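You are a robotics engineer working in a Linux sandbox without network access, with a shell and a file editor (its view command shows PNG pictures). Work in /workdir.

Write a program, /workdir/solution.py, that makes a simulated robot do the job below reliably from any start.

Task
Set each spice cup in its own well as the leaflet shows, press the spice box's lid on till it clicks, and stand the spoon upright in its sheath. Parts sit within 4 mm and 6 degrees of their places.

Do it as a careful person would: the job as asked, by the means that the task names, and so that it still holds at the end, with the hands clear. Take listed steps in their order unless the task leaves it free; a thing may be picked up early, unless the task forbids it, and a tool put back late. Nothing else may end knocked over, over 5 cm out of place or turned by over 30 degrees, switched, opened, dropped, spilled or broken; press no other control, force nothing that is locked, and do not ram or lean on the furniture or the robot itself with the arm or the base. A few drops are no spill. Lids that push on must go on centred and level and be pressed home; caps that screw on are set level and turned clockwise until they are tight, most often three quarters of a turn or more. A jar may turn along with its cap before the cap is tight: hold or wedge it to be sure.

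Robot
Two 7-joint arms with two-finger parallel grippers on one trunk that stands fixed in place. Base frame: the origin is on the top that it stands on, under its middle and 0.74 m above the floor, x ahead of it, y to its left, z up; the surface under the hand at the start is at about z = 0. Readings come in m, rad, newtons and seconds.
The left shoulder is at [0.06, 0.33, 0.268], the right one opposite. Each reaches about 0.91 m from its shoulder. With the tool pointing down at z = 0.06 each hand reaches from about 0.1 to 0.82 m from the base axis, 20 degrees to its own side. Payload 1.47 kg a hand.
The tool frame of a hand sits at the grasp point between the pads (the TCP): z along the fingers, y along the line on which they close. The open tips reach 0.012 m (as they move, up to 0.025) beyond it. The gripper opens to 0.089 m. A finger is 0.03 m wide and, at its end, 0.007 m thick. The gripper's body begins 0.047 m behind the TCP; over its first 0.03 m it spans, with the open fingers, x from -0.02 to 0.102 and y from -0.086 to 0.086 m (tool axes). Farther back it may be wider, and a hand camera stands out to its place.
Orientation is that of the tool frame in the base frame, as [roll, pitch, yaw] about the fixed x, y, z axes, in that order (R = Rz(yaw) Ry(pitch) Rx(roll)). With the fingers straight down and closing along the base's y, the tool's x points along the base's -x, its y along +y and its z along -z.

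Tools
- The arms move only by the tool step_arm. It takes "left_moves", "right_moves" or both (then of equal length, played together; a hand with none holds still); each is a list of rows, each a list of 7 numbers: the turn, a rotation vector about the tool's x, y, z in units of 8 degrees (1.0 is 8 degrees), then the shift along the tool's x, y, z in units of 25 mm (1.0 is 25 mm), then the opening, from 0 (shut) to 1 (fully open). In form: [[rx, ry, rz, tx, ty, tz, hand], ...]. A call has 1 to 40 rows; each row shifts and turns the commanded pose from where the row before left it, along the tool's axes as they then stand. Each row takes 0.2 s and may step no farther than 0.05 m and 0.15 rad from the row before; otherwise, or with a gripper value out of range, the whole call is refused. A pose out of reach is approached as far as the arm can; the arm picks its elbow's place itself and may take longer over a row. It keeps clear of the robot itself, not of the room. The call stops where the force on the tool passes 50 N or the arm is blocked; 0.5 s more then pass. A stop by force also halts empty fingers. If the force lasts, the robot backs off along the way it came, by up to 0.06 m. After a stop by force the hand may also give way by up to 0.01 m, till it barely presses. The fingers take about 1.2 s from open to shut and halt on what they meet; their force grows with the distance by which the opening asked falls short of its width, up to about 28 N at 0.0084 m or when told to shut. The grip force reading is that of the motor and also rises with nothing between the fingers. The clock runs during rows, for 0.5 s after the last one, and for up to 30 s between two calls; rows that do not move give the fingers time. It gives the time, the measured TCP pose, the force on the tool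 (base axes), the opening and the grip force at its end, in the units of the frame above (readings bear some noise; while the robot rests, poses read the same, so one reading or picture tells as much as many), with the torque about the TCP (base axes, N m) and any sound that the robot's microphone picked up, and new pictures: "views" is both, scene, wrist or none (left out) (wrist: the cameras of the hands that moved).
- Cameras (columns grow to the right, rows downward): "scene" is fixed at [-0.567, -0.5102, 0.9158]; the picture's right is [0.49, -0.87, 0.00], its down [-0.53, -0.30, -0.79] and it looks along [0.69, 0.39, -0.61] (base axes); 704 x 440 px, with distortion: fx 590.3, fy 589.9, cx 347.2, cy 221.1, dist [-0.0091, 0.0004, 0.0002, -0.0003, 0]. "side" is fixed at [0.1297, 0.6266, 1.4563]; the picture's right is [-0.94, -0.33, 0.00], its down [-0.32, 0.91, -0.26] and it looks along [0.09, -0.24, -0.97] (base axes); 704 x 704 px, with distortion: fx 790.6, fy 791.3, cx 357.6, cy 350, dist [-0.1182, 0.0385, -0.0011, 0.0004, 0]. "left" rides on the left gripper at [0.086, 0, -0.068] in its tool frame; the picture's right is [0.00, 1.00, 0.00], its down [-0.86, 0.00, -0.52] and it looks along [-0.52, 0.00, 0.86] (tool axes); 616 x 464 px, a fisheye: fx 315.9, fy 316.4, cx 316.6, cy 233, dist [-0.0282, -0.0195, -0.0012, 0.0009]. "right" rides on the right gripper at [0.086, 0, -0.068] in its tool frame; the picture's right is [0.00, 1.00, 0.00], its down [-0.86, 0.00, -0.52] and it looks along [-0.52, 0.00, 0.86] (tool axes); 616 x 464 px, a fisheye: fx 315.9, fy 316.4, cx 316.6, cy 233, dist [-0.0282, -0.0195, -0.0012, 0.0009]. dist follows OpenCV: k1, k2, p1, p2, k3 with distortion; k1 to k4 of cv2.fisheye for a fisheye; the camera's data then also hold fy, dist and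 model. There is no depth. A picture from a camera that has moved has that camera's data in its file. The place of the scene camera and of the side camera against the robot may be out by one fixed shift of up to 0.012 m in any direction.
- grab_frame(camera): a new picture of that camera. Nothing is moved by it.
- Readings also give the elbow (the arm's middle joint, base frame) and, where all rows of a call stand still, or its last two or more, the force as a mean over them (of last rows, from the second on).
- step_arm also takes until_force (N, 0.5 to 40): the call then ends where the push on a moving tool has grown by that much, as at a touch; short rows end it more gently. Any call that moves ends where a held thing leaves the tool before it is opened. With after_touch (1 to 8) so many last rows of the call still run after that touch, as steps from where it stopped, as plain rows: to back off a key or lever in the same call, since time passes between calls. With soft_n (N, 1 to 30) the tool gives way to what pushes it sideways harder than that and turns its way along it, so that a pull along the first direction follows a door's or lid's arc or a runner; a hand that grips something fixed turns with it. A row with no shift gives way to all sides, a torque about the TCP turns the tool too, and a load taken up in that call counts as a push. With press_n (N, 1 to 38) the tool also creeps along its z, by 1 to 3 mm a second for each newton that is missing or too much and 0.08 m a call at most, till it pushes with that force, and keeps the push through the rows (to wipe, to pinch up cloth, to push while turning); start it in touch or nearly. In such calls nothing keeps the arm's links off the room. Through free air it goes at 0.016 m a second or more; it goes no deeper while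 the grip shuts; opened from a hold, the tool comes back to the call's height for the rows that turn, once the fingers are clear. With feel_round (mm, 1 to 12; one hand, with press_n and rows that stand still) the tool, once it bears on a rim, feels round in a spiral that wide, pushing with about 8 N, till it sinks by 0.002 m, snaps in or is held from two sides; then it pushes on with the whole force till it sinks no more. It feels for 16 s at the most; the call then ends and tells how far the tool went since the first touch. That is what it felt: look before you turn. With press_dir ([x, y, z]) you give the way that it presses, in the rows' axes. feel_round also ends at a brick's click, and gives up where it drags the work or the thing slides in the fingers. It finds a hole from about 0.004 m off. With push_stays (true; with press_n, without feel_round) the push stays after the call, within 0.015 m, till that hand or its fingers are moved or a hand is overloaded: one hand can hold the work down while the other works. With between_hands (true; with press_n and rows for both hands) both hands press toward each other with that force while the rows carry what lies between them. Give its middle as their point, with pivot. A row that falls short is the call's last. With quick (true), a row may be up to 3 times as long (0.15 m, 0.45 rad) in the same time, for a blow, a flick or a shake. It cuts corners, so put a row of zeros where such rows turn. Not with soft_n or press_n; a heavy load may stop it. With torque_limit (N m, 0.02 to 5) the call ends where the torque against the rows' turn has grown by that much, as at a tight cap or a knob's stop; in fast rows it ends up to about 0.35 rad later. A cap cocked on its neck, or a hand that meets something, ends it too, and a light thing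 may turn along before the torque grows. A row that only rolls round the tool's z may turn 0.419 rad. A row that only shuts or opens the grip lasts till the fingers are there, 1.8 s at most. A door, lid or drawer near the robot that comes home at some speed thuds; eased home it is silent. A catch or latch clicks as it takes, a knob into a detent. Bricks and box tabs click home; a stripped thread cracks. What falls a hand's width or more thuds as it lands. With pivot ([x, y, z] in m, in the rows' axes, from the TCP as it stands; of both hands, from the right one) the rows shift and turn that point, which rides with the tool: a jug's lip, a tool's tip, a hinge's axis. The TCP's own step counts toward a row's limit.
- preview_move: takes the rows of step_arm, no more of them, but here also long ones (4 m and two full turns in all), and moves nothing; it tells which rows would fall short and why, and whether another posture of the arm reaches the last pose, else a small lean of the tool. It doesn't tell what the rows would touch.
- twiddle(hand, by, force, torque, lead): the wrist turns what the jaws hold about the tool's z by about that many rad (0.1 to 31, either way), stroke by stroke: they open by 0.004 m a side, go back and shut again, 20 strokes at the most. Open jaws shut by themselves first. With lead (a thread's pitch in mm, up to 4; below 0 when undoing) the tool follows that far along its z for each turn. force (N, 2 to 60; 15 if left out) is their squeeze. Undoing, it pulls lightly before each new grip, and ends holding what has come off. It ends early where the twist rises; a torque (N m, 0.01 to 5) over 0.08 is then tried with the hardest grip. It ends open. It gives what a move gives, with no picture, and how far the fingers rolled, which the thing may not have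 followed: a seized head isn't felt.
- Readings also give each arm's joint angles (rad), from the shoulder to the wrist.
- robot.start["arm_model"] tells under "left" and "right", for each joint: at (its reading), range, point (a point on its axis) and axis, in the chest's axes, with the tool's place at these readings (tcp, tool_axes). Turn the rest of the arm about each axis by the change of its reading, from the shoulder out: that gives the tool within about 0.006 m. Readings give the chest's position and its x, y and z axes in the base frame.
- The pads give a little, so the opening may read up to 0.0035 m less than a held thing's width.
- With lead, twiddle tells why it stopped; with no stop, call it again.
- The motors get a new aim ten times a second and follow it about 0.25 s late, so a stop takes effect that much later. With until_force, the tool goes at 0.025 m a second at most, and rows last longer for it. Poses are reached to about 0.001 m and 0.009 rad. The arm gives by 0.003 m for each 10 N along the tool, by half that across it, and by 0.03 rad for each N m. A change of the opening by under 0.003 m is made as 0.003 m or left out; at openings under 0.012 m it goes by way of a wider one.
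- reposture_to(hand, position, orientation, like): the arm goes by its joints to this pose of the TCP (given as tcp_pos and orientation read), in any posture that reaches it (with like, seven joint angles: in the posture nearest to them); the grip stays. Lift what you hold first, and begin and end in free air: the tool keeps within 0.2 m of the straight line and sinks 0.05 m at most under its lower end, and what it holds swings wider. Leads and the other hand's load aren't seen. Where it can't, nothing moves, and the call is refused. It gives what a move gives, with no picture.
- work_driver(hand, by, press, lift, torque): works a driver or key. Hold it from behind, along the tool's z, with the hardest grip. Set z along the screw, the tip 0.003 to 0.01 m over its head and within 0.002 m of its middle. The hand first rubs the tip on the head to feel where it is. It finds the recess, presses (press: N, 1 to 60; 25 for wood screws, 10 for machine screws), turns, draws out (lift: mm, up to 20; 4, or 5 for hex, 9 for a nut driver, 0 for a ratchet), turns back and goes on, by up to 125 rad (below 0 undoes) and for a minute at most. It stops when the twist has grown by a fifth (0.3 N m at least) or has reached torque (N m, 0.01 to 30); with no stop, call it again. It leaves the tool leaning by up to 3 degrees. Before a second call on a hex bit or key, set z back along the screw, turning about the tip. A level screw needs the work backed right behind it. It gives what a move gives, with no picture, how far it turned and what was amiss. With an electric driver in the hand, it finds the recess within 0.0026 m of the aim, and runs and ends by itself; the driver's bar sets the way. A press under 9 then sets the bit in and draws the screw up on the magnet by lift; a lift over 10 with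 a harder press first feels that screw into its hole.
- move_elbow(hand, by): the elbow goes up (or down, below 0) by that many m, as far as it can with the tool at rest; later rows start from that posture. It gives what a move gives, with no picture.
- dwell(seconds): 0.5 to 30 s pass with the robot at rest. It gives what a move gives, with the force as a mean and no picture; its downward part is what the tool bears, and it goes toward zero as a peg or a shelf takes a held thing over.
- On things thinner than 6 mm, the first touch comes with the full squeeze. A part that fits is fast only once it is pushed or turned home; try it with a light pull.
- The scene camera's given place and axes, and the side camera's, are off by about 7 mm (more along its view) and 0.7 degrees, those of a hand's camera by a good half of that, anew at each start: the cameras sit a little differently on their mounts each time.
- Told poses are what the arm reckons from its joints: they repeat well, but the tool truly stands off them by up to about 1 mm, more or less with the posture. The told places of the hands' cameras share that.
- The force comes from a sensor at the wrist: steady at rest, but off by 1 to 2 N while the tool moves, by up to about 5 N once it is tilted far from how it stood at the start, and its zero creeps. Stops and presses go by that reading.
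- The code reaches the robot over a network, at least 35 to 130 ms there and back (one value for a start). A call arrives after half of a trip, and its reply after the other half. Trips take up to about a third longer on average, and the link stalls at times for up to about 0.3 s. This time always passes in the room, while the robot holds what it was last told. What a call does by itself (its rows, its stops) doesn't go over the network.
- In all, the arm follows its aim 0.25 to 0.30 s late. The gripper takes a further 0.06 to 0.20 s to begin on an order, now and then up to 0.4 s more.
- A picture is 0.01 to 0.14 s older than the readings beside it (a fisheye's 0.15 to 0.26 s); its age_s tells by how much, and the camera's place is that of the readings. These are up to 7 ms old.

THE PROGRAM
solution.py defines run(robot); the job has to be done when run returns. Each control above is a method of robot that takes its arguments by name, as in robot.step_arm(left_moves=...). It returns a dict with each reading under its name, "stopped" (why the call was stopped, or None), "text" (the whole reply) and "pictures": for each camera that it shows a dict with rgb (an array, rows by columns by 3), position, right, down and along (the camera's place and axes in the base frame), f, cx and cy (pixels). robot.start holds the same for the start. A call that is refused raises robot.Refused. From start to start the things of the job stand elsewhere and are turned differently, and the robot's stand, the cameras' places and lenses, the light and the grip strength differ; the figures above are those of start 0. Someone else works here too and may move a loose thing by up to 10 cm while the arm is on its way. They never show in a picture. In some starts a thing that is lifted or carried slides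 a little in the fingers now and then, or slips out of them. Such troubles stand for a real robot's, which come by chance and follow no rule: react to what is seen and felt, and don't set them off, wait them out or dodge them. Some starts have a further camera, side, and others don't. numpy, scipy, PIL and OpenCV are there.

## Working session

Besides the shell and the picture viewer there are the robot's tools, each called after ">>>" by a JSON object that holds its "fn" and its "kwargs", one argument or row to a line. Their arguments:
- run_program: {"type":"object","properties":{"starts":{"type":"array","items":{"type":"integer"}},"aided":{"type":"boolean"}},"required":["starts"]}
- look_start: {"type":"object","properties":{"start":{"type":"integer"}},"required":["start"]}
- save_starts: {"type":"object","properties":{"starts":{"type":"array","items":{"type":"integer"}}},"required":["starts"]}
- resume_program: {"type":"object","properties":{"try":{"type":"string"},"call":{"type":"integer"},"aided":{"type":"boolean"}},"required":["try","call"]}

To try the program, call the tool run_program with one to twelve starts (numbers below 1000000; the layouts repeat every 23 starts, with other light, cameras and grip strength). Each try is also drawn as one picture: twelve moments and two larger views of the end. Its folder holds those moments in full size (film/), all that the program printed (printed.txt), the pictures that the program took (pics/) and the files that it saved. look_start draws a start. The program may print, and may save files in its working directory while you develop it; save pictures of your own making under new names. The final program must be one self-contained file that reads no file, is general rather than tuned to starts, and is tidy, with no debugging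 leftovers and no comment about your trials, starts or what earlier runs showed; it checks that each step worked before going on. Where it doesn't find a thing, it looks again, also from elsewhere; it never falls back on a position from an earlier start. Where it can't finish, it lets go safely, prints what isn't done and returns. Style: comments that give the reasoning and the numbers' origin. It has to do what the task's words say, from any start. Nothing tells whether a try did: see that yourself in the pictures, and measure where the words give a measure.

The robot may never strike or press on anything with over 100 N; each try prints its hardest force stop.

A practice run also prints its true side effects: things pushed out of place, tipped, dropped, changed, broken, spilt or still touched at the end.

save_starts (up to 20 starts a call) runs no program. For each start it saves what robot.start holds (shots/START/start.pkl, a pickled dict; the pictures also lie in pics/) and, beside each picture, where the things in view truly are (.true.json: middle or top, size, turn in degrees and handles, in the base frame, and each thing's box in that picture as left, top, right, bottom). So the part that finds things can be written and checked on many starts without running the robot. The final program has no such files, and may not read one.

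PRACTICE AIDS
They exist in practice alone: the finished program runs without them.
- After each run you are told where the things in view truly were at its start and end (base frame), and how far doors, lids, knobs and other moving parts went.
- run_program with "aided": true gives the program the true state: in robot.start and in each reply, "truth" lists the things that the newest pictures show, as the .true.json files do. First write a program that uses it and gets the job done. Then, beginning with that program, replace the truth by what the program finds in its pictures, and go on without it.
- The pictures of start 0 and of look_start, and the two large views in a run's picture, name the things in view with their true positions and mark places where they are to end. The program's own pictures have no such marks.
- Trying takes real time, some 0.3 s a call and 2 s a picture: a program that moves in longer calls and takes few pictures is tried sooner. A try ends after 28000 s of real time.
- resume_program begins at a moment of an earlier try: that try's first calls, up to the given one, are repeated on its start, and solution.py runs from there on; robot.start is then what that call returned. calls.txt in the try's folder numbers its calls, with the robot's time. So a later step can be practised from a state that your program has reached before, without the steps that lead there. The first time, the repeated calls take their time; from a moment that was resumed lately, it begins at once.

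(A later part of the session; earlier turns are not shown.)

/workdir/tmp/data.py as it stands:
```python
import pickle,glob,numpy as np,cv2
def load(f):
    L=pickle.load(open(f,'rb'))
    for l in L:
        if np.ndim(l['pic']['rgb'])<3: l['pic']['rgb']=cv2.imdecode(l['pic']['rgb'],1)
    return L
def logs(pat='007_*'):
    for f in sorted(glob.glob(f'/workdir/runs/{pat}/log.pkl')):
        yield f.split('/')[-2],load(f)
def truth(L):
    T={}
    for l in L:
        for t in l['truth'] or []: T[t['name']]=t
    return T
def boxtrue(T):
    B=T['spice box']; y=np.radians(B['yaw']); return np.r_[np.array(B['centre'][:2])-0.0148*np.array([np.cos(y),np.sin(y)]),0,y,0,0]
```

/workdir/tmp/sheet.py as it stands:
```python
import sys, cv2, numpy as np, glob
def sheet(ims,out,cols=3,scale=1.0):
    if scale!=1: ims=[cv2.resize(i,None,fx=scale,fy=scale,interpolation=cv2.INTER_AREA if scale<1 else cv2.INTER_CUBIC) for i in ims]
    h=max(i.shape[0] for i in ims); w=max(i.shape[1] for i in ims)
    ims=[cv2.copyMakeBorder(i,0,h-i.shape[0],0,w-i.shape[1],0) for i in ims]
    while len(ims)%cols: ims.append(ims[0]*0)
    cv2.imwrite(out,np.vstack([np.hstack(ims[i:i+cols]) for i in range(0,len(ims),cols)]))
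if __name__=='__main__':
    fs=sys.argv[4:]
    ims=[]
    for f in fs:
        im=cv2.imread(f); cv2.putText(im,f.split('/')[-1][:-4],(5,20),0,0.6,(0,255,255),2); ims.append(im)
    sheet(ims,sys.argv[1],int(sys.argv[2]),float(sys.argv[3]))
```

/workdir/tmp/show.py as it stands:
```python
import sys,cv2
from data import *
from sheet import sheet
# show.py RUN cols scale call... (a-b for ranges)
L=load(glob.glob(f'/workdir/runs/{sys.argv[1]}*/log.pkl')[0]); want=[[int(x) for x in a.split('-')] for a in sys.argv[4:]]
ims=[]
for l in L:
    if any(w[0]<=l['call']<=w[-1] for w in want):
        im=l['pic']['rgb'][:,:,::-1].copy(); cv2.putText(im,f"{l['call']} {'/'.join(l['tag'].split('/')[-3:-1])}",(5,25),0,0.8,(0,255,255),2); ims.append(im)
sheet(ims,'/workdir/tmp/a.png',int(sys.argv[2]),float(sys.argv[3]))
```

```bash
cd /workdir; grep -h '\] cup\|Setback' runs/011_start25/out.txt; grep -B9 'Setback: the c' runs/011_start25/out.txt | cut -c1-200; tail -25 runs/011_start25/out.txt | head -12| cut -c1-330; python tmp/show.py 011_start0 3 0.6 173-187
```

```text
[64] cup salt [ 2.5  0.5  5.2  0.  25.   1.1] 0.96 0.03
[106] cup chilli [ -0.1  -1.3   0.4   0.  -16.    8.3] 0.98 0.12
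[150] cup turmeric [0.3 0.1 1.3 0.  2.9 1.5] 0.98 0.03
[174] cup mustard seed [ 0.4  1.7  1.1  0.  27.4 13.3] 0.87 0.05
[194] Setback: the cardamom did not go down into its well.
[225] cup cardamom [  0.1  -0.2   1.1   0.  -15.6   4.7] 1.0 0.11
[250] cup cumin [  0.6  -1.3   1.6   0.  -21.2  -5.2] 0.89 0.11
[271] Setback: the coriander did not go down into its well.
    raise Setback(f"the {name} did not go down into its well")
<run_path>.Setback: the coriander did not go down into its well
    raise Setback(f"the {self.name} arm fell short")
<run_path>.Setback: the right arm fell short
[188]    seat_cup/carry/go l t=321.4 p=[0.4083, 0.1182, 0.1136] w=0.0512 F=[-0.1, -0.2, -0.4] J=[0.2, -0.0, 0.3, 2.4, 0.0, 0.7, 0.6]  
[189]    seat_cup/aim/look l t=322.2 p=[0.4085, 0.1184, 0.1134] w=0.0512 F=[-0.2, -0.1, -0.6] J=[0.2, -0.0, 0.3, 2.4, 0.0, 0.7, 0.6]  
[189] hold cardamom [-0.4 -0.  23.4  0.   0.  -2. ] [ -3.7   0.1  25.1   0.    8.2 -60.2] 0.76
[190]    seat_cup/aim/go l t=324.0 p=[0.4082, 0.1178, 0.0777] w=0.0512 F=[0.0, -0.2, -0.3] J=[0.2, 0.1, 0.3, 2.5, -0.0, 0.6, 0.7]  
[191]    seat_cup/aim/look l t=324.9 p=[0.4083, 0.1177, 0.0781] w=0.0512 F=[-0.1, 0.0, -0.2] J=[0.2, 0.1, 0.3, 2.5, -0.0, 0.6, 0.7]  
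[191] hold cardamom [-0.4 -0.  23.4  0.   0.  -2. ] [ -3.8   0.1  25.2   0.    9.9 -57.6] 0.78
[192]    seat_cup/aim/go l t=325.8 p=[0.4092, 0.1182, 0.0767] w=0.0512 F=[-0.1, -0.2, -0.5] J=[0.2, 0.1, 0.3, 2.5, -0.0, 0.6, 0.6]  
[193]    seat_cup/lower/feel l t=328.1 p=[0.41, 0.1181, 0.0599] w=0.0512 F=[-0.1, -0.3, -0.4] J=[0.2, 0.1, 0.3, 2.5, -0.1, 0.6, 0.7] stopped in row 8 (left hand): the force on the tool changed by as m
[194]    seat_cup/go l t=329.6 p=[0.4096, 0.1176, 0.0904] w=0.0512 F=[-0.2, -0.1, -0.3] J=[0.2, 0.0, 0.3, 2.5, -0.0, 0.7, 0.6]  
[194] Setback: the cardamom did not go down into its well.
--
[265]    seat_cup/carry/go r t=450.1 p=[0.331, 0.1967, 0.1039] w=0.0505 F=[-0.6, -0.1, -0.8] J=[0.9, 0.6, 0.3, 1.7, -0.2, 0.9, -0.3]  
[266]    seat_cup/aim/look r t=451.0 p=[0.3306, 0.1965, 0.1043] w=0.0505 F=[-0.2, -0.3, -0.6] J=[0.9, 0.6, 0.3, 1.7, -0.2, 0.9, -0.3]  
[266] hold coriander [-0.6 -0.  22.8  0.   0.   2. ] [ -4.7   0.2  25.2   0.   -2.8 -44.7] 0.78
[267]    seat_cup/aim/go r t=452.6 p=[0.3302, 0.1974, 0.0757] w=0.0505 F=[-0.3, 0.0, -0.3] J=[0.9, 0.6, 0.3, 1.7, -0.2, 0.9, -0.3]  
[268]    seat_cup/aim/look r t=453.4 p=[0.3302, 0.1975, 0.0762] w=0.0505 F=[-0.2, 0.2, -0.3] J=[0.9, 0.6, 0.3, 1.7, -0.2, 0.9, -0.3]  
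[268] hold coriander [-0.6 -0.  22.8  0.   0.   2. ] [ -4.   -0.   25.1   0.    4.1 -21.4] 0.82
[269]    seat_cup/aim/go r t=454.4 p=[0.3299, 0.1962, 0.077] w=0.0505 F=[-0.4, 0.2, -0.2] J=[0.9, 0.6, 0.3, 1.7, -0.2, 0.9, -0.3]  
[270]    seat_cup/lower/feel r t=456.7 p=[0.3309, 0.1969, 0.06] w=0.0505 F=[-0.3, 0.0, -0.6] J=[0.9, 0.6, 0.3, 1.7, -0.2, 0.9, -0.3] stopped in row 9 (right hand): the force on the tool changed by as 
[271]    seat_cup/go r t=458.0 p=[0.3307, 0.1969, 0.0904] w=0.0505 F=[-0.1, 0.1, -0.6] J=[0.9, 0.6, 0.3, 1.7, -0.2, 0.9, -0.3]  
[271] Setback: the coriander did not go down into its well.
--
[277]    set_aside/let_go/grip r t=467.1 p=[0.2097, 0.2508, 0.0468] w=0.0705 F=[-0.4, 0.3, 0.3] J=[1.0, 0.7, 0.3, 1.7, -0.3, 0.8, -0.2]  
[278]    set_aside/let_go/go r t=468.9 p=[0.2101, 0.2508, 0.0775] w=0.0705 F=[-0.4, -0.2, 0.3] J=[1.0, 0.6, 0.4, 1.6, -0.3, 0.9, -0.2]  
[279]    rise/go r t=470.6 p=[0.2099, 0.2512, 0.1575] w=0.0705 F=[-0.6, -0.1, 0.3] J=[1.0, 0.5, 0.4, 1.6, -0.2, 1.1, -0.3]  
[279] Not done: crash
Traceback (most recent call last):
  File "solution.py", line 1132, in persist
    return step(*arguments)
  File "solution.py", line 1033, in seat_cup
    raise Setback(f"the {name} did not go down into its well")
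<run_path>.Setback: the coriander did not go down into its well
Traceback (most recent call last):
  File "solution.py", line 1132, in persist
    return step(*arguments)
  File "solution.py", line 1033, in seat_cup
    raise Setback(f"the {name} did not go down into its well")
<run_path>.Setback: the coriander did not go down into its well

During handling of the above exception, another exception occurred:

Traceback (most recent call last):
  File "solution.py", line 1190, in run
    try: _run(Spy())
```

View /workdir/tmp/a.png

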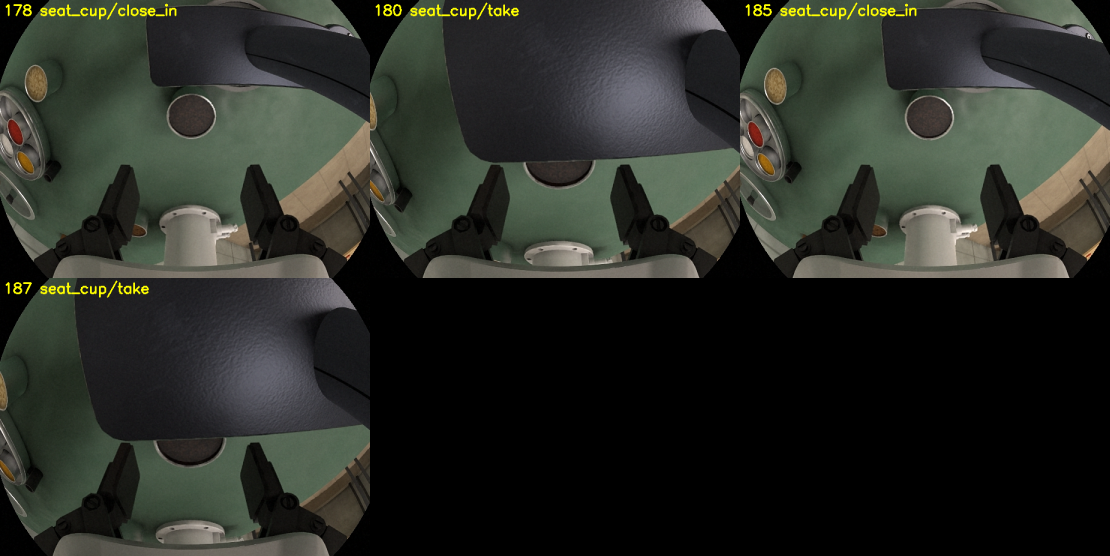

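```bash
cd /workdir && cat build.sh && wc -l src/*.py tmp/*.py && cat src/a_head.py
```

```text
#!/bin/bash
cd /workdir
python - "$@" <<'P'
import glob,sys
parts=[open(f).read().strip('\n') for f in sorted(glob.glob('src/[a-z]_*.py'))]
if 'dev' in sys.argv: parts.append(open('tmp/dev.py').read().strip('\n'))
open('solution.py','w').write('\n\n\n'.join(parts)+'\n')
P
python -c "import ast;ast.parse(open('/workdir/solution.py').read())"; wc -l solution.py
   111 src/a_head.py
   222 src/b_view.py
   110 src/c_find.py
   195 src/d_arm.py
   142 src/e_table.py
   370 src/f_job.py
    44 tmp/base.py
    26 tmp/cam.py
    16 tmp/data.py
    38 tmp/dev.py
    24 tmp/e1.py
    23 tmp/e2.py
    50 tmp/e3.py
    44 tmp/e4.py
    59 tmp/geo.py
    15 tmp/inhand.py
    18 tmp/kin.py
    23 tmp/leaf.py
    31 tmp/lib.py
    18 tmp/mont.py
    16 tmp/mont2.py
    64 tmp/mot.py
    13 tmp/sheet.py
    10 tmp/show.py
     8 tmp/showlog.py
    17 tmp/t1.py
    13 tmp/t10.py
     9 tmp/t11.py
    23 tmp/t12.py
    15 tmp/t13.py
    12 tmp/t14.py
    16 tmp/t15.py
    16 tmp/t16.py
    25 tmp/t2.py
    14 tmp/t3.py
    10 tmp/t4.py
    17 tmp/t5.py
    13 tmp/t6.py
    16 tmp/t7.py
    17 tmp/t8.py
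    15 tmp/t9.py
  1938 total
"""Fill the spice box as its leaflet shows, press its lid on and stand the spoon in its sheath.

The hand cameras find everything. Their mounts are first calibrated on the box, and each part is
then measured again just before it is taken, while it is held and after it is let go, by fitting
its known shape to the picture. Lengths are in m and angles in rad, in the base frame. A part's
place is six numbers: the middle of its foot, its turn, and its tilts about x and y.
"""
from collections import namedtuple
from copy import copy

import cv2
import numpy as np
from scipy.ndimage import distance_transform_edt, gaussian_filter1d, map_coordinates, maximum_filter
from scipy.optimize import least_squares, linear_sum_assignment, minimize
from scipy.spatial.transform import Rotation

DEG = np.pi / 180

# The leaflet's steps in their order. Well 0 is the one next to the sheath and the others follow
# anticlockwise, as in its picture "from above"; None is the middle well.
WELLS = {"salt": None, "chilli": 1, "turmeric": 0, "mustard seed": 3, "cardamom": 2,
         "cumin": 5, "coriander": 4}

# Colours as log(red/green), log(blue/green) and log brightness, each less that of the table top
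# in the same picture, which cancels the camera's exposure and colour cast.
SPICE_TINTS = {"salt": (0.24, 0.12, 0.78), "chilli": (1.2, 0.02, -0.12),
               "turmeric": (0.55, -1.0, 0.41), "mustard seed": (0.33, 0.11, -0.58),
               "cardamom": (0.03, -0.49, 0.19), "cumin": (0.52, -0.19, -0.15),
               "coriander": (0.35, -0.19, 0.5)}
WOOD_TINT = (0.55, -0.26)
GREY_TINT = np.array([0.22, 0.13])

# Sizes of the parts, measured in calibrated pictures and by touch.
CUP_R, CUP_H, CUP_RIM_R = 0.026, 0.042, 0.0253
WELL_PITCH, WELL_R, WELL_TOP = 0.064, 0.0279, 0.022
BOX_R, RIM_R, RIM_TOP = 0.103, 0.0976, 0.0305
SHEATH_OUT, SHEATH_R, SHEATH_HOLE_R, SHEATH_TOP = 0.121, 0.011, 0.0081, 0.0405
FLOOR = 0.004  # of the wells, the sheath and the hole in the spoon's stand
LID_R, LID_RING, LID_H, KNOB_R, KNOB_TOP = 0.105, (0.0877, 0.1026), 0.0317, 0.014, 0.054
LID_REST = 0.0235  # height of its foot when it lies loose on the box; it clicks 1.5 mm lower
STAND_HALF, STAND_H = 0.0217, 0.028
HANDLE_R, HANDLE_L, SPOON_L = 0.0045, 0.0775, 0.101
BOWL_HALF_W, BOWL_HALF_L, BOWL_FACE, BOWL_DEPTH = 0.0093, 0.012, -0.002, 0.0055

# The hand. The fingers swing on a linkage, so their tips pass the TCP by more as they close.
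FULL_OPENING = 0.089
TIP_BY_WIDTH = ([0.0, 0.022, 0.053, 0.067, 0.089], [0.0245, 0.025, 0.0226, 0.0196, 0.0125])
FINGER_HALF, FINGER_THICK = 0.015, 0.007


class Setback(Exception):
    """A step went amiss in a way that a new try may mend."""


def unit(angle):
    return np.stack([np.cos(angle), np.sin(angle)], -1)


def wrap(angle):
    return (angle + np.pi) % (2 * np.pi) - np.pi


def distance(a, b):
    """Distance on the table's plane."""
    return np.linalg.norm(np.asarray(a)[..., :2] - np.asarray(b)[..., :2], axis=-1)


def tip_reach(width):
    return float(np.interp(width, *TIP_BY_WIDTH))


def upright(centre, height=0.0, turn=0.0):
    return np.array([*centre[:2], height, turn, 0.0, 0.0])


def frame(place):
    """The origin and the axes of a part at that place."""
    return place[:3], Rotation.from_euler("zxy", place[3:6]).as_matrix()


def put(points, origin, axes):
    return origin + points @ axes.T


def well_centre(box, well):
    """The box's turn is the direction of its sheath."""
    return box[:2] + (0 if well is None else WELL_PITCH * unit(box[3] + well * 60 * DEG))


def sheath_centre(box):
    return box[:2] + SHEATH_OUT * unit(box[3])


def ring(radius, height, centre=(0.0, 0.0), count=None):
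    """Points round a level circle, anticlockwise from above."""
    count = count or int(np.clip(radius * 1800, 32, 120))
    spokes = radius * unit(np.arange(count) * 2 * np.pi / count)
    return np.c_[centre[:2] + spokes, np.full(count, height)]


def disc(radius, height, centre=(0.0, 0.0)):
    return np.vstack([ring(radius * part, height, centre, 12) for part in (0.35, 0.7, 1.0)])


def cylinder(radius, bottom, top, centre=(0.0, 0.0)):
    return np.vstack([ring(radius, height, centre, 16) for height in (bottom, top)])


def block(xs, ys, zs):
    """Points throughout a block, as the grid of the given coordinates."""
    return np.stack(np.meshgrid(xs, ys, zs), -1).reshape(-1, 3)
```

```bash
cd /workdir && cat src/b_view.py src/c_find.py
```

```text
# ------------------------------------------------------------------------------------ pictures

class View:
    """One picture of a hand camera, with what is needed to measure in it.

    The camera's pose comes from that of the TCP and from mount, its place and rotation vector in
    the tool's axes. mount is the hand's own array, so a calibration also improves older pictures.
    """

    def __init__(self, picture, mount, tcp, axes, width):
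        self.picture, self.mount, self.tcp, self.axes = picture, mount, tcp, axes
        rgb = np.asarray(picture["rgb"], np.float32)
        self.layers = {"grey": rgb.mean(2), "white": rgb.min(2)}
        self.clear = self._mask_hand(width)

        soft = cv2.GaussianBlur(rgb, (0, 0), 1.0) + 4  # the 4 keeps grain in black from counting
        tint = np.log(np.dstack([soft[..., 0] / soft[..., 1], soft[..., 2] / soft[..., 1],
                                 soft.mean(2)]))
        green = (self.clear & (tint[..., 0] < -0.1) & (tint[..., 1] > -0.4)
                 & (tint[..., 0] + tint[..., 1] < -0.24))
        self.tint = tint - np.median(tint[green if green.sum() > 500 else self.clear], 0)
        # Glare takes the table's colour part of the way to grey, but never off that line.
        greyness = self.tint[..., :2] @ GREY_TINT / (GREY_TINT @ GREY_TINT)
        aside = np.linalg.norm(self.tint[..., :2] - greyness[..., None] * GREY_TINT, axis=2)
        self.layers["table"] = (np.clip((0.8 - greyness) / 0.25, 0, 1)
                                * np.clip((0.2 - aside) / 0.08, 0, 1)).astype(np.float32)
        # From -1 to 1, with 0 halfway between the warmth (red over blue) of table and wood.
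        warmth = (self.tint[..., 0] - self.tint[..., 1]) / (WOOD_TINT[0] - WOOD_TINT[1])
        self.layers["wood"] = np.clip(4 * warmth - 2, -1, 1)

    @property
    def eye(self):
        return put(self.mount[:3], self.tcp, self.axes)

    def project(self, points, mount=None):
        """Pixels (column, row) of points, by OpenCV's fisheye model."""
        mount = self.mount if mount is None else mount
        lens = self.picture
        seen = (points - self.tcp) @ self.axes - mount[:3]
        seen = seen @ Rotation.from_rotvec(mount[3:]).as_matrix()
        off = np.maximum(np.hypot(seen[..., 0], seen[..., 1]), 1e-9)
        angle = np.arctan2(off, seen[..., 2])
        bent = np.minimum(angle, 1.3)  # the polynomial folds back beyond the lens's field
        scale = angle * np.polyval([*lens["dist"][3::-1], 1], bent ** 2) / off
        return seen[..., :2] * scale[..., None] * [lens["f"], lens["fy"]] + [lens["cx"], lens["cy"]]

    def unmasked(self):
        """The same picture for measuring a held part, which may come right up to the fingers."""
        view = copy(self)
        view.clear = np.ones_like(self.clear)
        return view

    def masked(self, bodies, clear=None):
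        """The clear pixels, less those covered by convex bodies (each given by points)."""
        mask = (self.clear if clear is None else clear).astype(np.uint8)
        for body in bodies:
            cv2.fillConvexPoly(mask, cv2.convexHull(self.project(body).astype(np.int32)), 0)
        return mask > 0

    def _mask_hand(self, width):
        """Pixels that show neither the hand nor the black corners outside the lens's circle."""
        rows, columns = np.indices(self.layers["grey"].shape)
        lens = self.picture
        inside = np.hypot(columns - lens["cx"], rows - lens["cy"]) < 0.96 * lens["f"]
        inside &= rows < lens["cy"] + 0.56 * lens["f"]  # the hand's body fills the rest
        tip, bodies = tip_reach(width), []
        for side in (1, -1):
            # Fingertip, finger and linkage as (outer thickness, front, back), 3 mm oversize.
            for out, front, back in ((0.010, 0.003, -0.021), (0.017, -0.018, -0.05),
                                     (0.05, -0.04, -0.07)):
                part = block([-0.018, 0.018], side * (width / 2 + np.array([-0.002, out])),
                             [tip + front, tip + back])
                bodies.append(put(part, self.tcp, self.axes))
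        return self.masked(bodies, inside)

    def values(self, layer, pixels, order=1):
        return map_coordinates(layer, [pixels[..., 1], pixels[..., 0]], order=order, cval=0)

    def tint_at(self, points):
        """The median colour at those of the points that are in view; None if most are not."""
        pixels = self.project(points)
        shown = self.values(self.clear, pixels, 0)
        if shown.mean() < 0.5:
            return None
        columns, rows = pixels[shown].round().astype(int).T
        return np.median(self.tint[rows, columns], 0)


# An edge is a closed loop of points, the layer to look in and what the layer does there going
# outward: "rise", "fall", "step" (either of them) or "ridge" (a thin bright line).
Edge = namedtuple("Edge", "points layer kind")
Fit = namedtuple("Fit", "x quality shown")


def match_edge(view, edge, pixels, clear, reach):
    """Search across a projected edge, by up to reach pixels, for where the picture has it.

    Returns for each point the outward direction, the pixel found, whether the point is in view
    and whether an edge was there.
    """
    along = np.roll(pixels, -1, 0) - np.roll(pixels, 1, 0)
    along /= np.linalg.norm(along, axis=1, keepdims=True) + 1e-9
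    outward = np.c_[-along[:, 1], along[:, 0]]
    steps = np.arange(-reach - 3, reach + 3.01, 0.25)
    lines = pixels[:, None] + steps[:, None] * outward[:, None]
    profile = np.mean([view.values(view.layers[edge.layer], lines + s * along[:, None])
                       for s in (-1, 0, 1)], 0)
    if edge.kind == "ridge":
        answer = -16 * gaussian_filter1d(profile, 4, axis=1, order=2)
    else:
        slope = 4 * gaussian_filter1d(profile, 3, axis=1, order=1)
        answer = {"rise": slope, "fall": -slope, "step": abs(slope)}[edge.kind]
    peaks = (answer >= np.roll(answer, 1, 1)) & (answer >= np.roll(answer, -1, 1))
    nearness = np.exp(-0.5 * (steps / reach) ** 2) * (abs(steps) <= reach)
    rated = answer * peaks * nearness
    best, index = rated.argmax(1), np.arange(len(pixels))
    shown = view.values(clear, pixels, 0) & view.values(clear, lines[index, best], 0)
    # Grain alone gives up to about 1.5 grey levels a pixel.
    return outward, lines[index, best], shown, shown & (rated[index, best] > 1.5)


def fit_edges(views, edges, start, slack, place=frame, hidden=(), reaches=(8, 4, 2.5)):
    """Adjust the numbers x till a part's edges, put at place(x), lie on those in the pictures.

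    slack says how far each number may well be from its start, 0 to keep it. Six more numbers, if
    there are any, are the camera's mount. What lies behind the hidden bodies is left out. The
    quality is the share of the points in view that end within a pixel of an edge.
    """
    start, slack = np.array(start, float), np.array(slack, float)
    scale = np.diag(slack)[slack > 0]
    masks = [view.masked(hidden) for view in views]
    points = np.vstack([edge.points for edge in edges])
    ends = np.cumsum([len(edge.points) for edge in edges])[:-1]

    def drawn(y):
        x = start + y @ scale
        placed = put(points, *place(x))
        return [view.project(placed, x[6:] if len(x) > 6 else None) for view in views]

    def misses(y, matches):
        return np.concatenate([((pixels - found) * outward).sum(1)[hit]
                               for pixels, (outward, found, _, hit) in zip(drawn(y), matches)])

    def terms(y, matches, noise):
        miss = misses(y, matches) / noise  # Cauchy's loss lets stray edges count for little
        return np.r_[np.sign(miss) * np.sqrt(np.log1p(miss ** 2)), y]

    y = np.zeros(len(scale))
    for reach in reaches:
        matches = []
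        for view, mask, pixels in zip(views, masks, drawn(y)):
            found = [match_edge(view, edge, loop, mask, reach)
                     for edge, loop in zip(edges, np.split(pixels, ends))]
            matches.append([np.concatenate(column) for column in zip(*found)])
        y = least_squares(terms, y, args=(matches, max(0.4, reach / 6)),
                          xtol=1e-4, ftol=1e-4, max_nfev=25).x
    shown = np.concatenate([match[2] for match in matches])
    quality = (abs(misses(y, matches)) < 1).sum() / max(shown.sum(), 1)
    return Fit(start + y @ scale, quality, shown.mean())


def fit_wood(views, bodies, start, slack, place=frame):
    """As fit_edges, but moves convex bodies to cover as much wood and as little else as they can.

    The quality is the share of wood in what they cover, less that in the fringe round it.
    """
    start, slack = np.array(start, float), np.array(slack, float)
    scale = np.diag(slack)[slack > 0]

    def covers(y):
        placed = place(start + y @ scale)
        for view in views:
            cover = np.zeros(view.clear.shape, np.uint8)
            for body in bodies:
                corners = (16 * view.project(put(body, *placed))).astype(np.int32)
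                cv2.fillConvexPoly(cover, cv2.convexHull(corners), 1, shift=4)
            yield view.layers["wood"], cover

    def misfit(y):
        gain = sum(cv2.mean(wood, cover)[0] * cv2.countNonZero(cover) for wood, cover in covers(y))
        return 10 * y @ y - gain  # going as far as the slack costs as much as ten pixels

    y = np.zeros(len(scale))
    for size in (1.0, 0.25):
        simplex = np.vstack([y, y + size * np.eye(len(y))])
        y = minimize(misfit, y, method="Nelder-Mead",
                     options={"initial_simplex": simplex, "xatol": 0.01, "fatol": 1}).x
    inside, outside = [], []
    for wood, cover in covers(y):
        inside.extend(wood[cover > 0] > 0)
        outside.extend(wood[cv2.dilate(cover, np.ones((9, 9))) > cv2.dilate(cover, None)] > 0)
    quality = np.mean(inside) - np.mean(outside) if inside and outside else 0.0
    return Fit(start + y @ scale, quality, 1.0)


def round_patches(view, height, inner, outer, cell):
    """Places, best first, where a band of radii (inner) is no table but a wider band (outer) is.

    The picture is laid flat on the plane at that height first, so that circles there are round.
    """
    eye = view.eye
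    span = 1.6 * (eye[2] - height)  # out to 58 degrees off the vertical; flatter views smear
    ticks = np.arange(-span, span, cell)
    grid = np.stack(np.meshgrid(eye[0] + ticks, eye[1] + ticks, indexing="ij"), -1)
    pixels = view.project(np.dstack([grid, np.full(grid.shape[:2], height)]))
    shown = view.values(view.clear, pixels, 0).astype(np.float32)
    table = view.values(view.layers["table"], pixels) * shown
    size = int(outer[1] / cell)
    radius = cell * np.hypot(*np.mgrid[-size:size + 1, -size:size + 1])

    def share(band):
        kernel = ((radius >= band[0]) & (radius <= band[1])).astype(np.float32)
        part, whole = (cv2.filter2D(layer, -1, kernel / kernel.sum(), borderType=0)
                       for layer in (table, shown))
        return part / np.maximum(whole, 1e-3), whole

    (within, seen), (around, _) = share(inner), share(outer)
    score = (around - within) * (seen > 0.55) * (distance(grid, eye) < span)
    score = cv2.GaussianBlur(score, (0, 0), 1.5)  # so that a flat peak has one highest cell
    peaks = (score == maximum_filter(score, 2 * size)) & (score > 0.25)
    return grid[peaks][np.argsort(-score[peaks])]

# --------------------------------------------------------------------------- finding the parts

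CUP_EDGES = [Edge(ring(CUP_RIM_R, CUP_H), "white", "ridge")]
LID_EDGES = [Edge(ring(radius, LID_H), "white", kind)
             for radius, kind in zip(LID_RING, ("rise", "fall"))]
SHEATH_EDGE = Edge(ring(SHEATH_HOLE_R, SHEATH_TOP, (SHEATH_OUT, 0.0)), "grey", "rise")
STAND_BODY = block(*[[-STAND_HALF, STAND_HALF]] * 2, [0.0, STAND_H])
# The handle, and the bowl as half an ellipsoid whose back is toward the spoon's y.
SPOON_BODIES = [cylinder(HANDLE_R, 0.0, HANDLE_L),
                np.vstack([ring(np.cos(rise), np.sin(rise), count=16) for rise in (0, 0.5, 1, 1.4)])
                [:, [0, 2, 1]] * [BOWL_HALF_W, BOWL_DEPTH, BOWL_HALF_L]
                + [0.0, BOWL_FACE, SPOON_L - BOWL_HALF_L]]

SLIDES = [0.01, 0.01, 0, 0, 0, 0]  # the slack of a round thing that stands on the table
SLIDES_AND_TURNS = [0.01, 0.01, 0, 0.1, 0, 0]


def best_fit(fits, quality, shown=0.5):
    good = [fit for fit in fits if fit.quality > quality and fit.shown > shown]
    return max(good, key=lambda fit: fit.quality * fit.shown, default=None)


def fit_box(views, box, filled=(), hidden=(), calibrate=False):
    """Fit the box by its rim, its sheath and its empty wells; to calibrate, the mount too."""
    edges = [Edge(ring(WELL_R, WELL_TOP, well_centre(np.zeros(6), well)), "grey", "step")
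             for well in WELLS.values() if well not in filled]
    edges += [Edge(ring(RIM_R, RIM_TOP), "white", "ridge"), SHEATH_EDGE]
    hidden = [*hidden, *(cylinder(CUP_R + 0.003, WELL_TOP, FLOOR + CUP_H, well_centre(box, well))
                         for well in filled)]
    if not calibrate:
        return fit_edges(views, edges, box, SLIDES_AND_TURNS, hidden=hidden)
    # A hand's camera sits about 4 mm and 0.4 degrees off its told place.
    return fit_edges(views, edges, [*box, *views[0].mount],
                     SLIDES_AND_TURNS + [0.004] * 3 + [0.4 * DEG] * 3,
                     hidden=hidden, reaches=(12, 8, 4, 2.5))


def spot_box(view, filled=(), hidden=()):
    """Search the picture for a disc of the box's size with the black sheath at its side."""
    fits = []
    for centre in round_patches(view, RIM_TOP, (0.05, 0.095), (0.108, 0.125), 0.004)[:3]:
        # Its height is left free to take up the error of a camera that is not calibrated yet.
        rim = fit_edges([view], [Edge(ring(BOX_R - 0.001, RIM_TOP - 0.004), "white", "fall")],
                        upright(centre), [0.01] * 3 + [0] * 3, hidden=hidden, reaches=(20, 10, 5)).x
        turns = np.arange(0, 360, 2) * DEG
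        tints = [view.tint_at(disc(0.8 * SHEATH_R, rim[2] + 0.9 * SHEATH_TOP, spot))
                 for spot in rim[:2] + SHEATH_OUT * unit(turns)]
        light = np.array([np.nan if tint is None else tint[2] for tint in tints])
        # The sheath has under two thirds of the brightness of the table 12 degrees to each side.
        dark = np.nan_to_num(np.minimum(np.roll(light, 6), np.roll(light, -6)) - light)
        for turn in turns[(dark == maximum_filter(dark, 21, mode="wrap")) & (dark > 0.4)]:
            fit = fit_box([view], upright(rim, turn=turn), filled, hidden, calibrate=True)
            if abs(fit.x[3] - turn) < 8 * DEG:
                fits.append(fit._replace(x=fit.x[:6]))
    return best_fit(fits, 0.68)


def spice_gap(tint, name):
    """How far a colour is from that of a spice.

    Brightness counts less, as it changes with shade, and so does the last of a vivid colour's
    weakest channel, which is mostly grain and glare.
    """
    tint, usual = (np.clip(each, -0.8, 0.9) for each in (tint, SPICE_TINTS[name]))
    return np.linalg.norm((tint - usual) * [1, 1, 0.4])


def spice_tint(view, cup):
    return view.tint_at(put(disc(0.6 * CUP_R, CUP_H - 0.002), *frame(cup)))


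def spot_cups(view):
    """The cups that stand on the table, each as its place and the colour of its spice."""
    cups = []
    for centre in round_patches(view, CUP_H, (0, 0.022), (0.03, 0.04), 0.002):
        tint = spice_tint(view, upright(centre))
        if tint is not None and min(spice_gap(tint, name) for name in WELLS) < 0.4:
            fit = fit_edges([view], CUP_EDGES, upright(centre), SLIDES, reaches=(6, 3, 2.5))
            tint = spice_tint(view, fit.x)
            # Other round things match a rim along three quarters of it at the most.
            if fit.quality > 0.8 and fit.shown > 0.6 and tint is not None:
                cups.append((fit.x, tint))
    return cups


def spot_lid(view):
    centres = round_patches(view, LID_H, LID_RING, (0.108, 0.125), 0.004)[:3]
    # The box, which is as big, matches half of these edges at the most.
    return best_fit([fit_edges([view], LID_EDGES, upright(at), SLIDES) for at in centres], 0.65)


def fit_stand(views, stand):
    """Fit the stand with the spoon in it, whose bowl may face any of its four sides."""
    bodies = [STAND_BODY, *(body + [0, 0, FLOOR] for body in SPOON_BODIES)]
    stand = fit_wood(views, bodies, stand, [0.005, 0.005, 0, 0.4, 0, 0]).x
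    fits = [fit_wood(views, bodies, upright(stand, turn=stand[3] + quarter * np.pi / 2),
                     [0.001, 0.001, 0, 0.03, 0, 0]) for quarter in range(4)]
    return max(fits, key=lambda fit: fit.quality)


def spot_stand(view, cups):
    """Brown spices are of the wood's colour, so the places of the cups are passed over."""
    fits = []
    for centre in round_patches(view, STAND_H, (0, 0.02), (0.035, 0.045), 0.002):
        tint = view.tint_at(disc(0.7 * STAND_HALF, STAND_H, centre))
        if (tint is not None and np.linalg.norm(tint[:2] - WOOD_TINT) < 0.25
                and all(distance(cup, centre) > 0.035 for cup in cups)):
            fits.append(fit_stand([view], upright(centre)))
    return best_fit(fits, 0.9)
```

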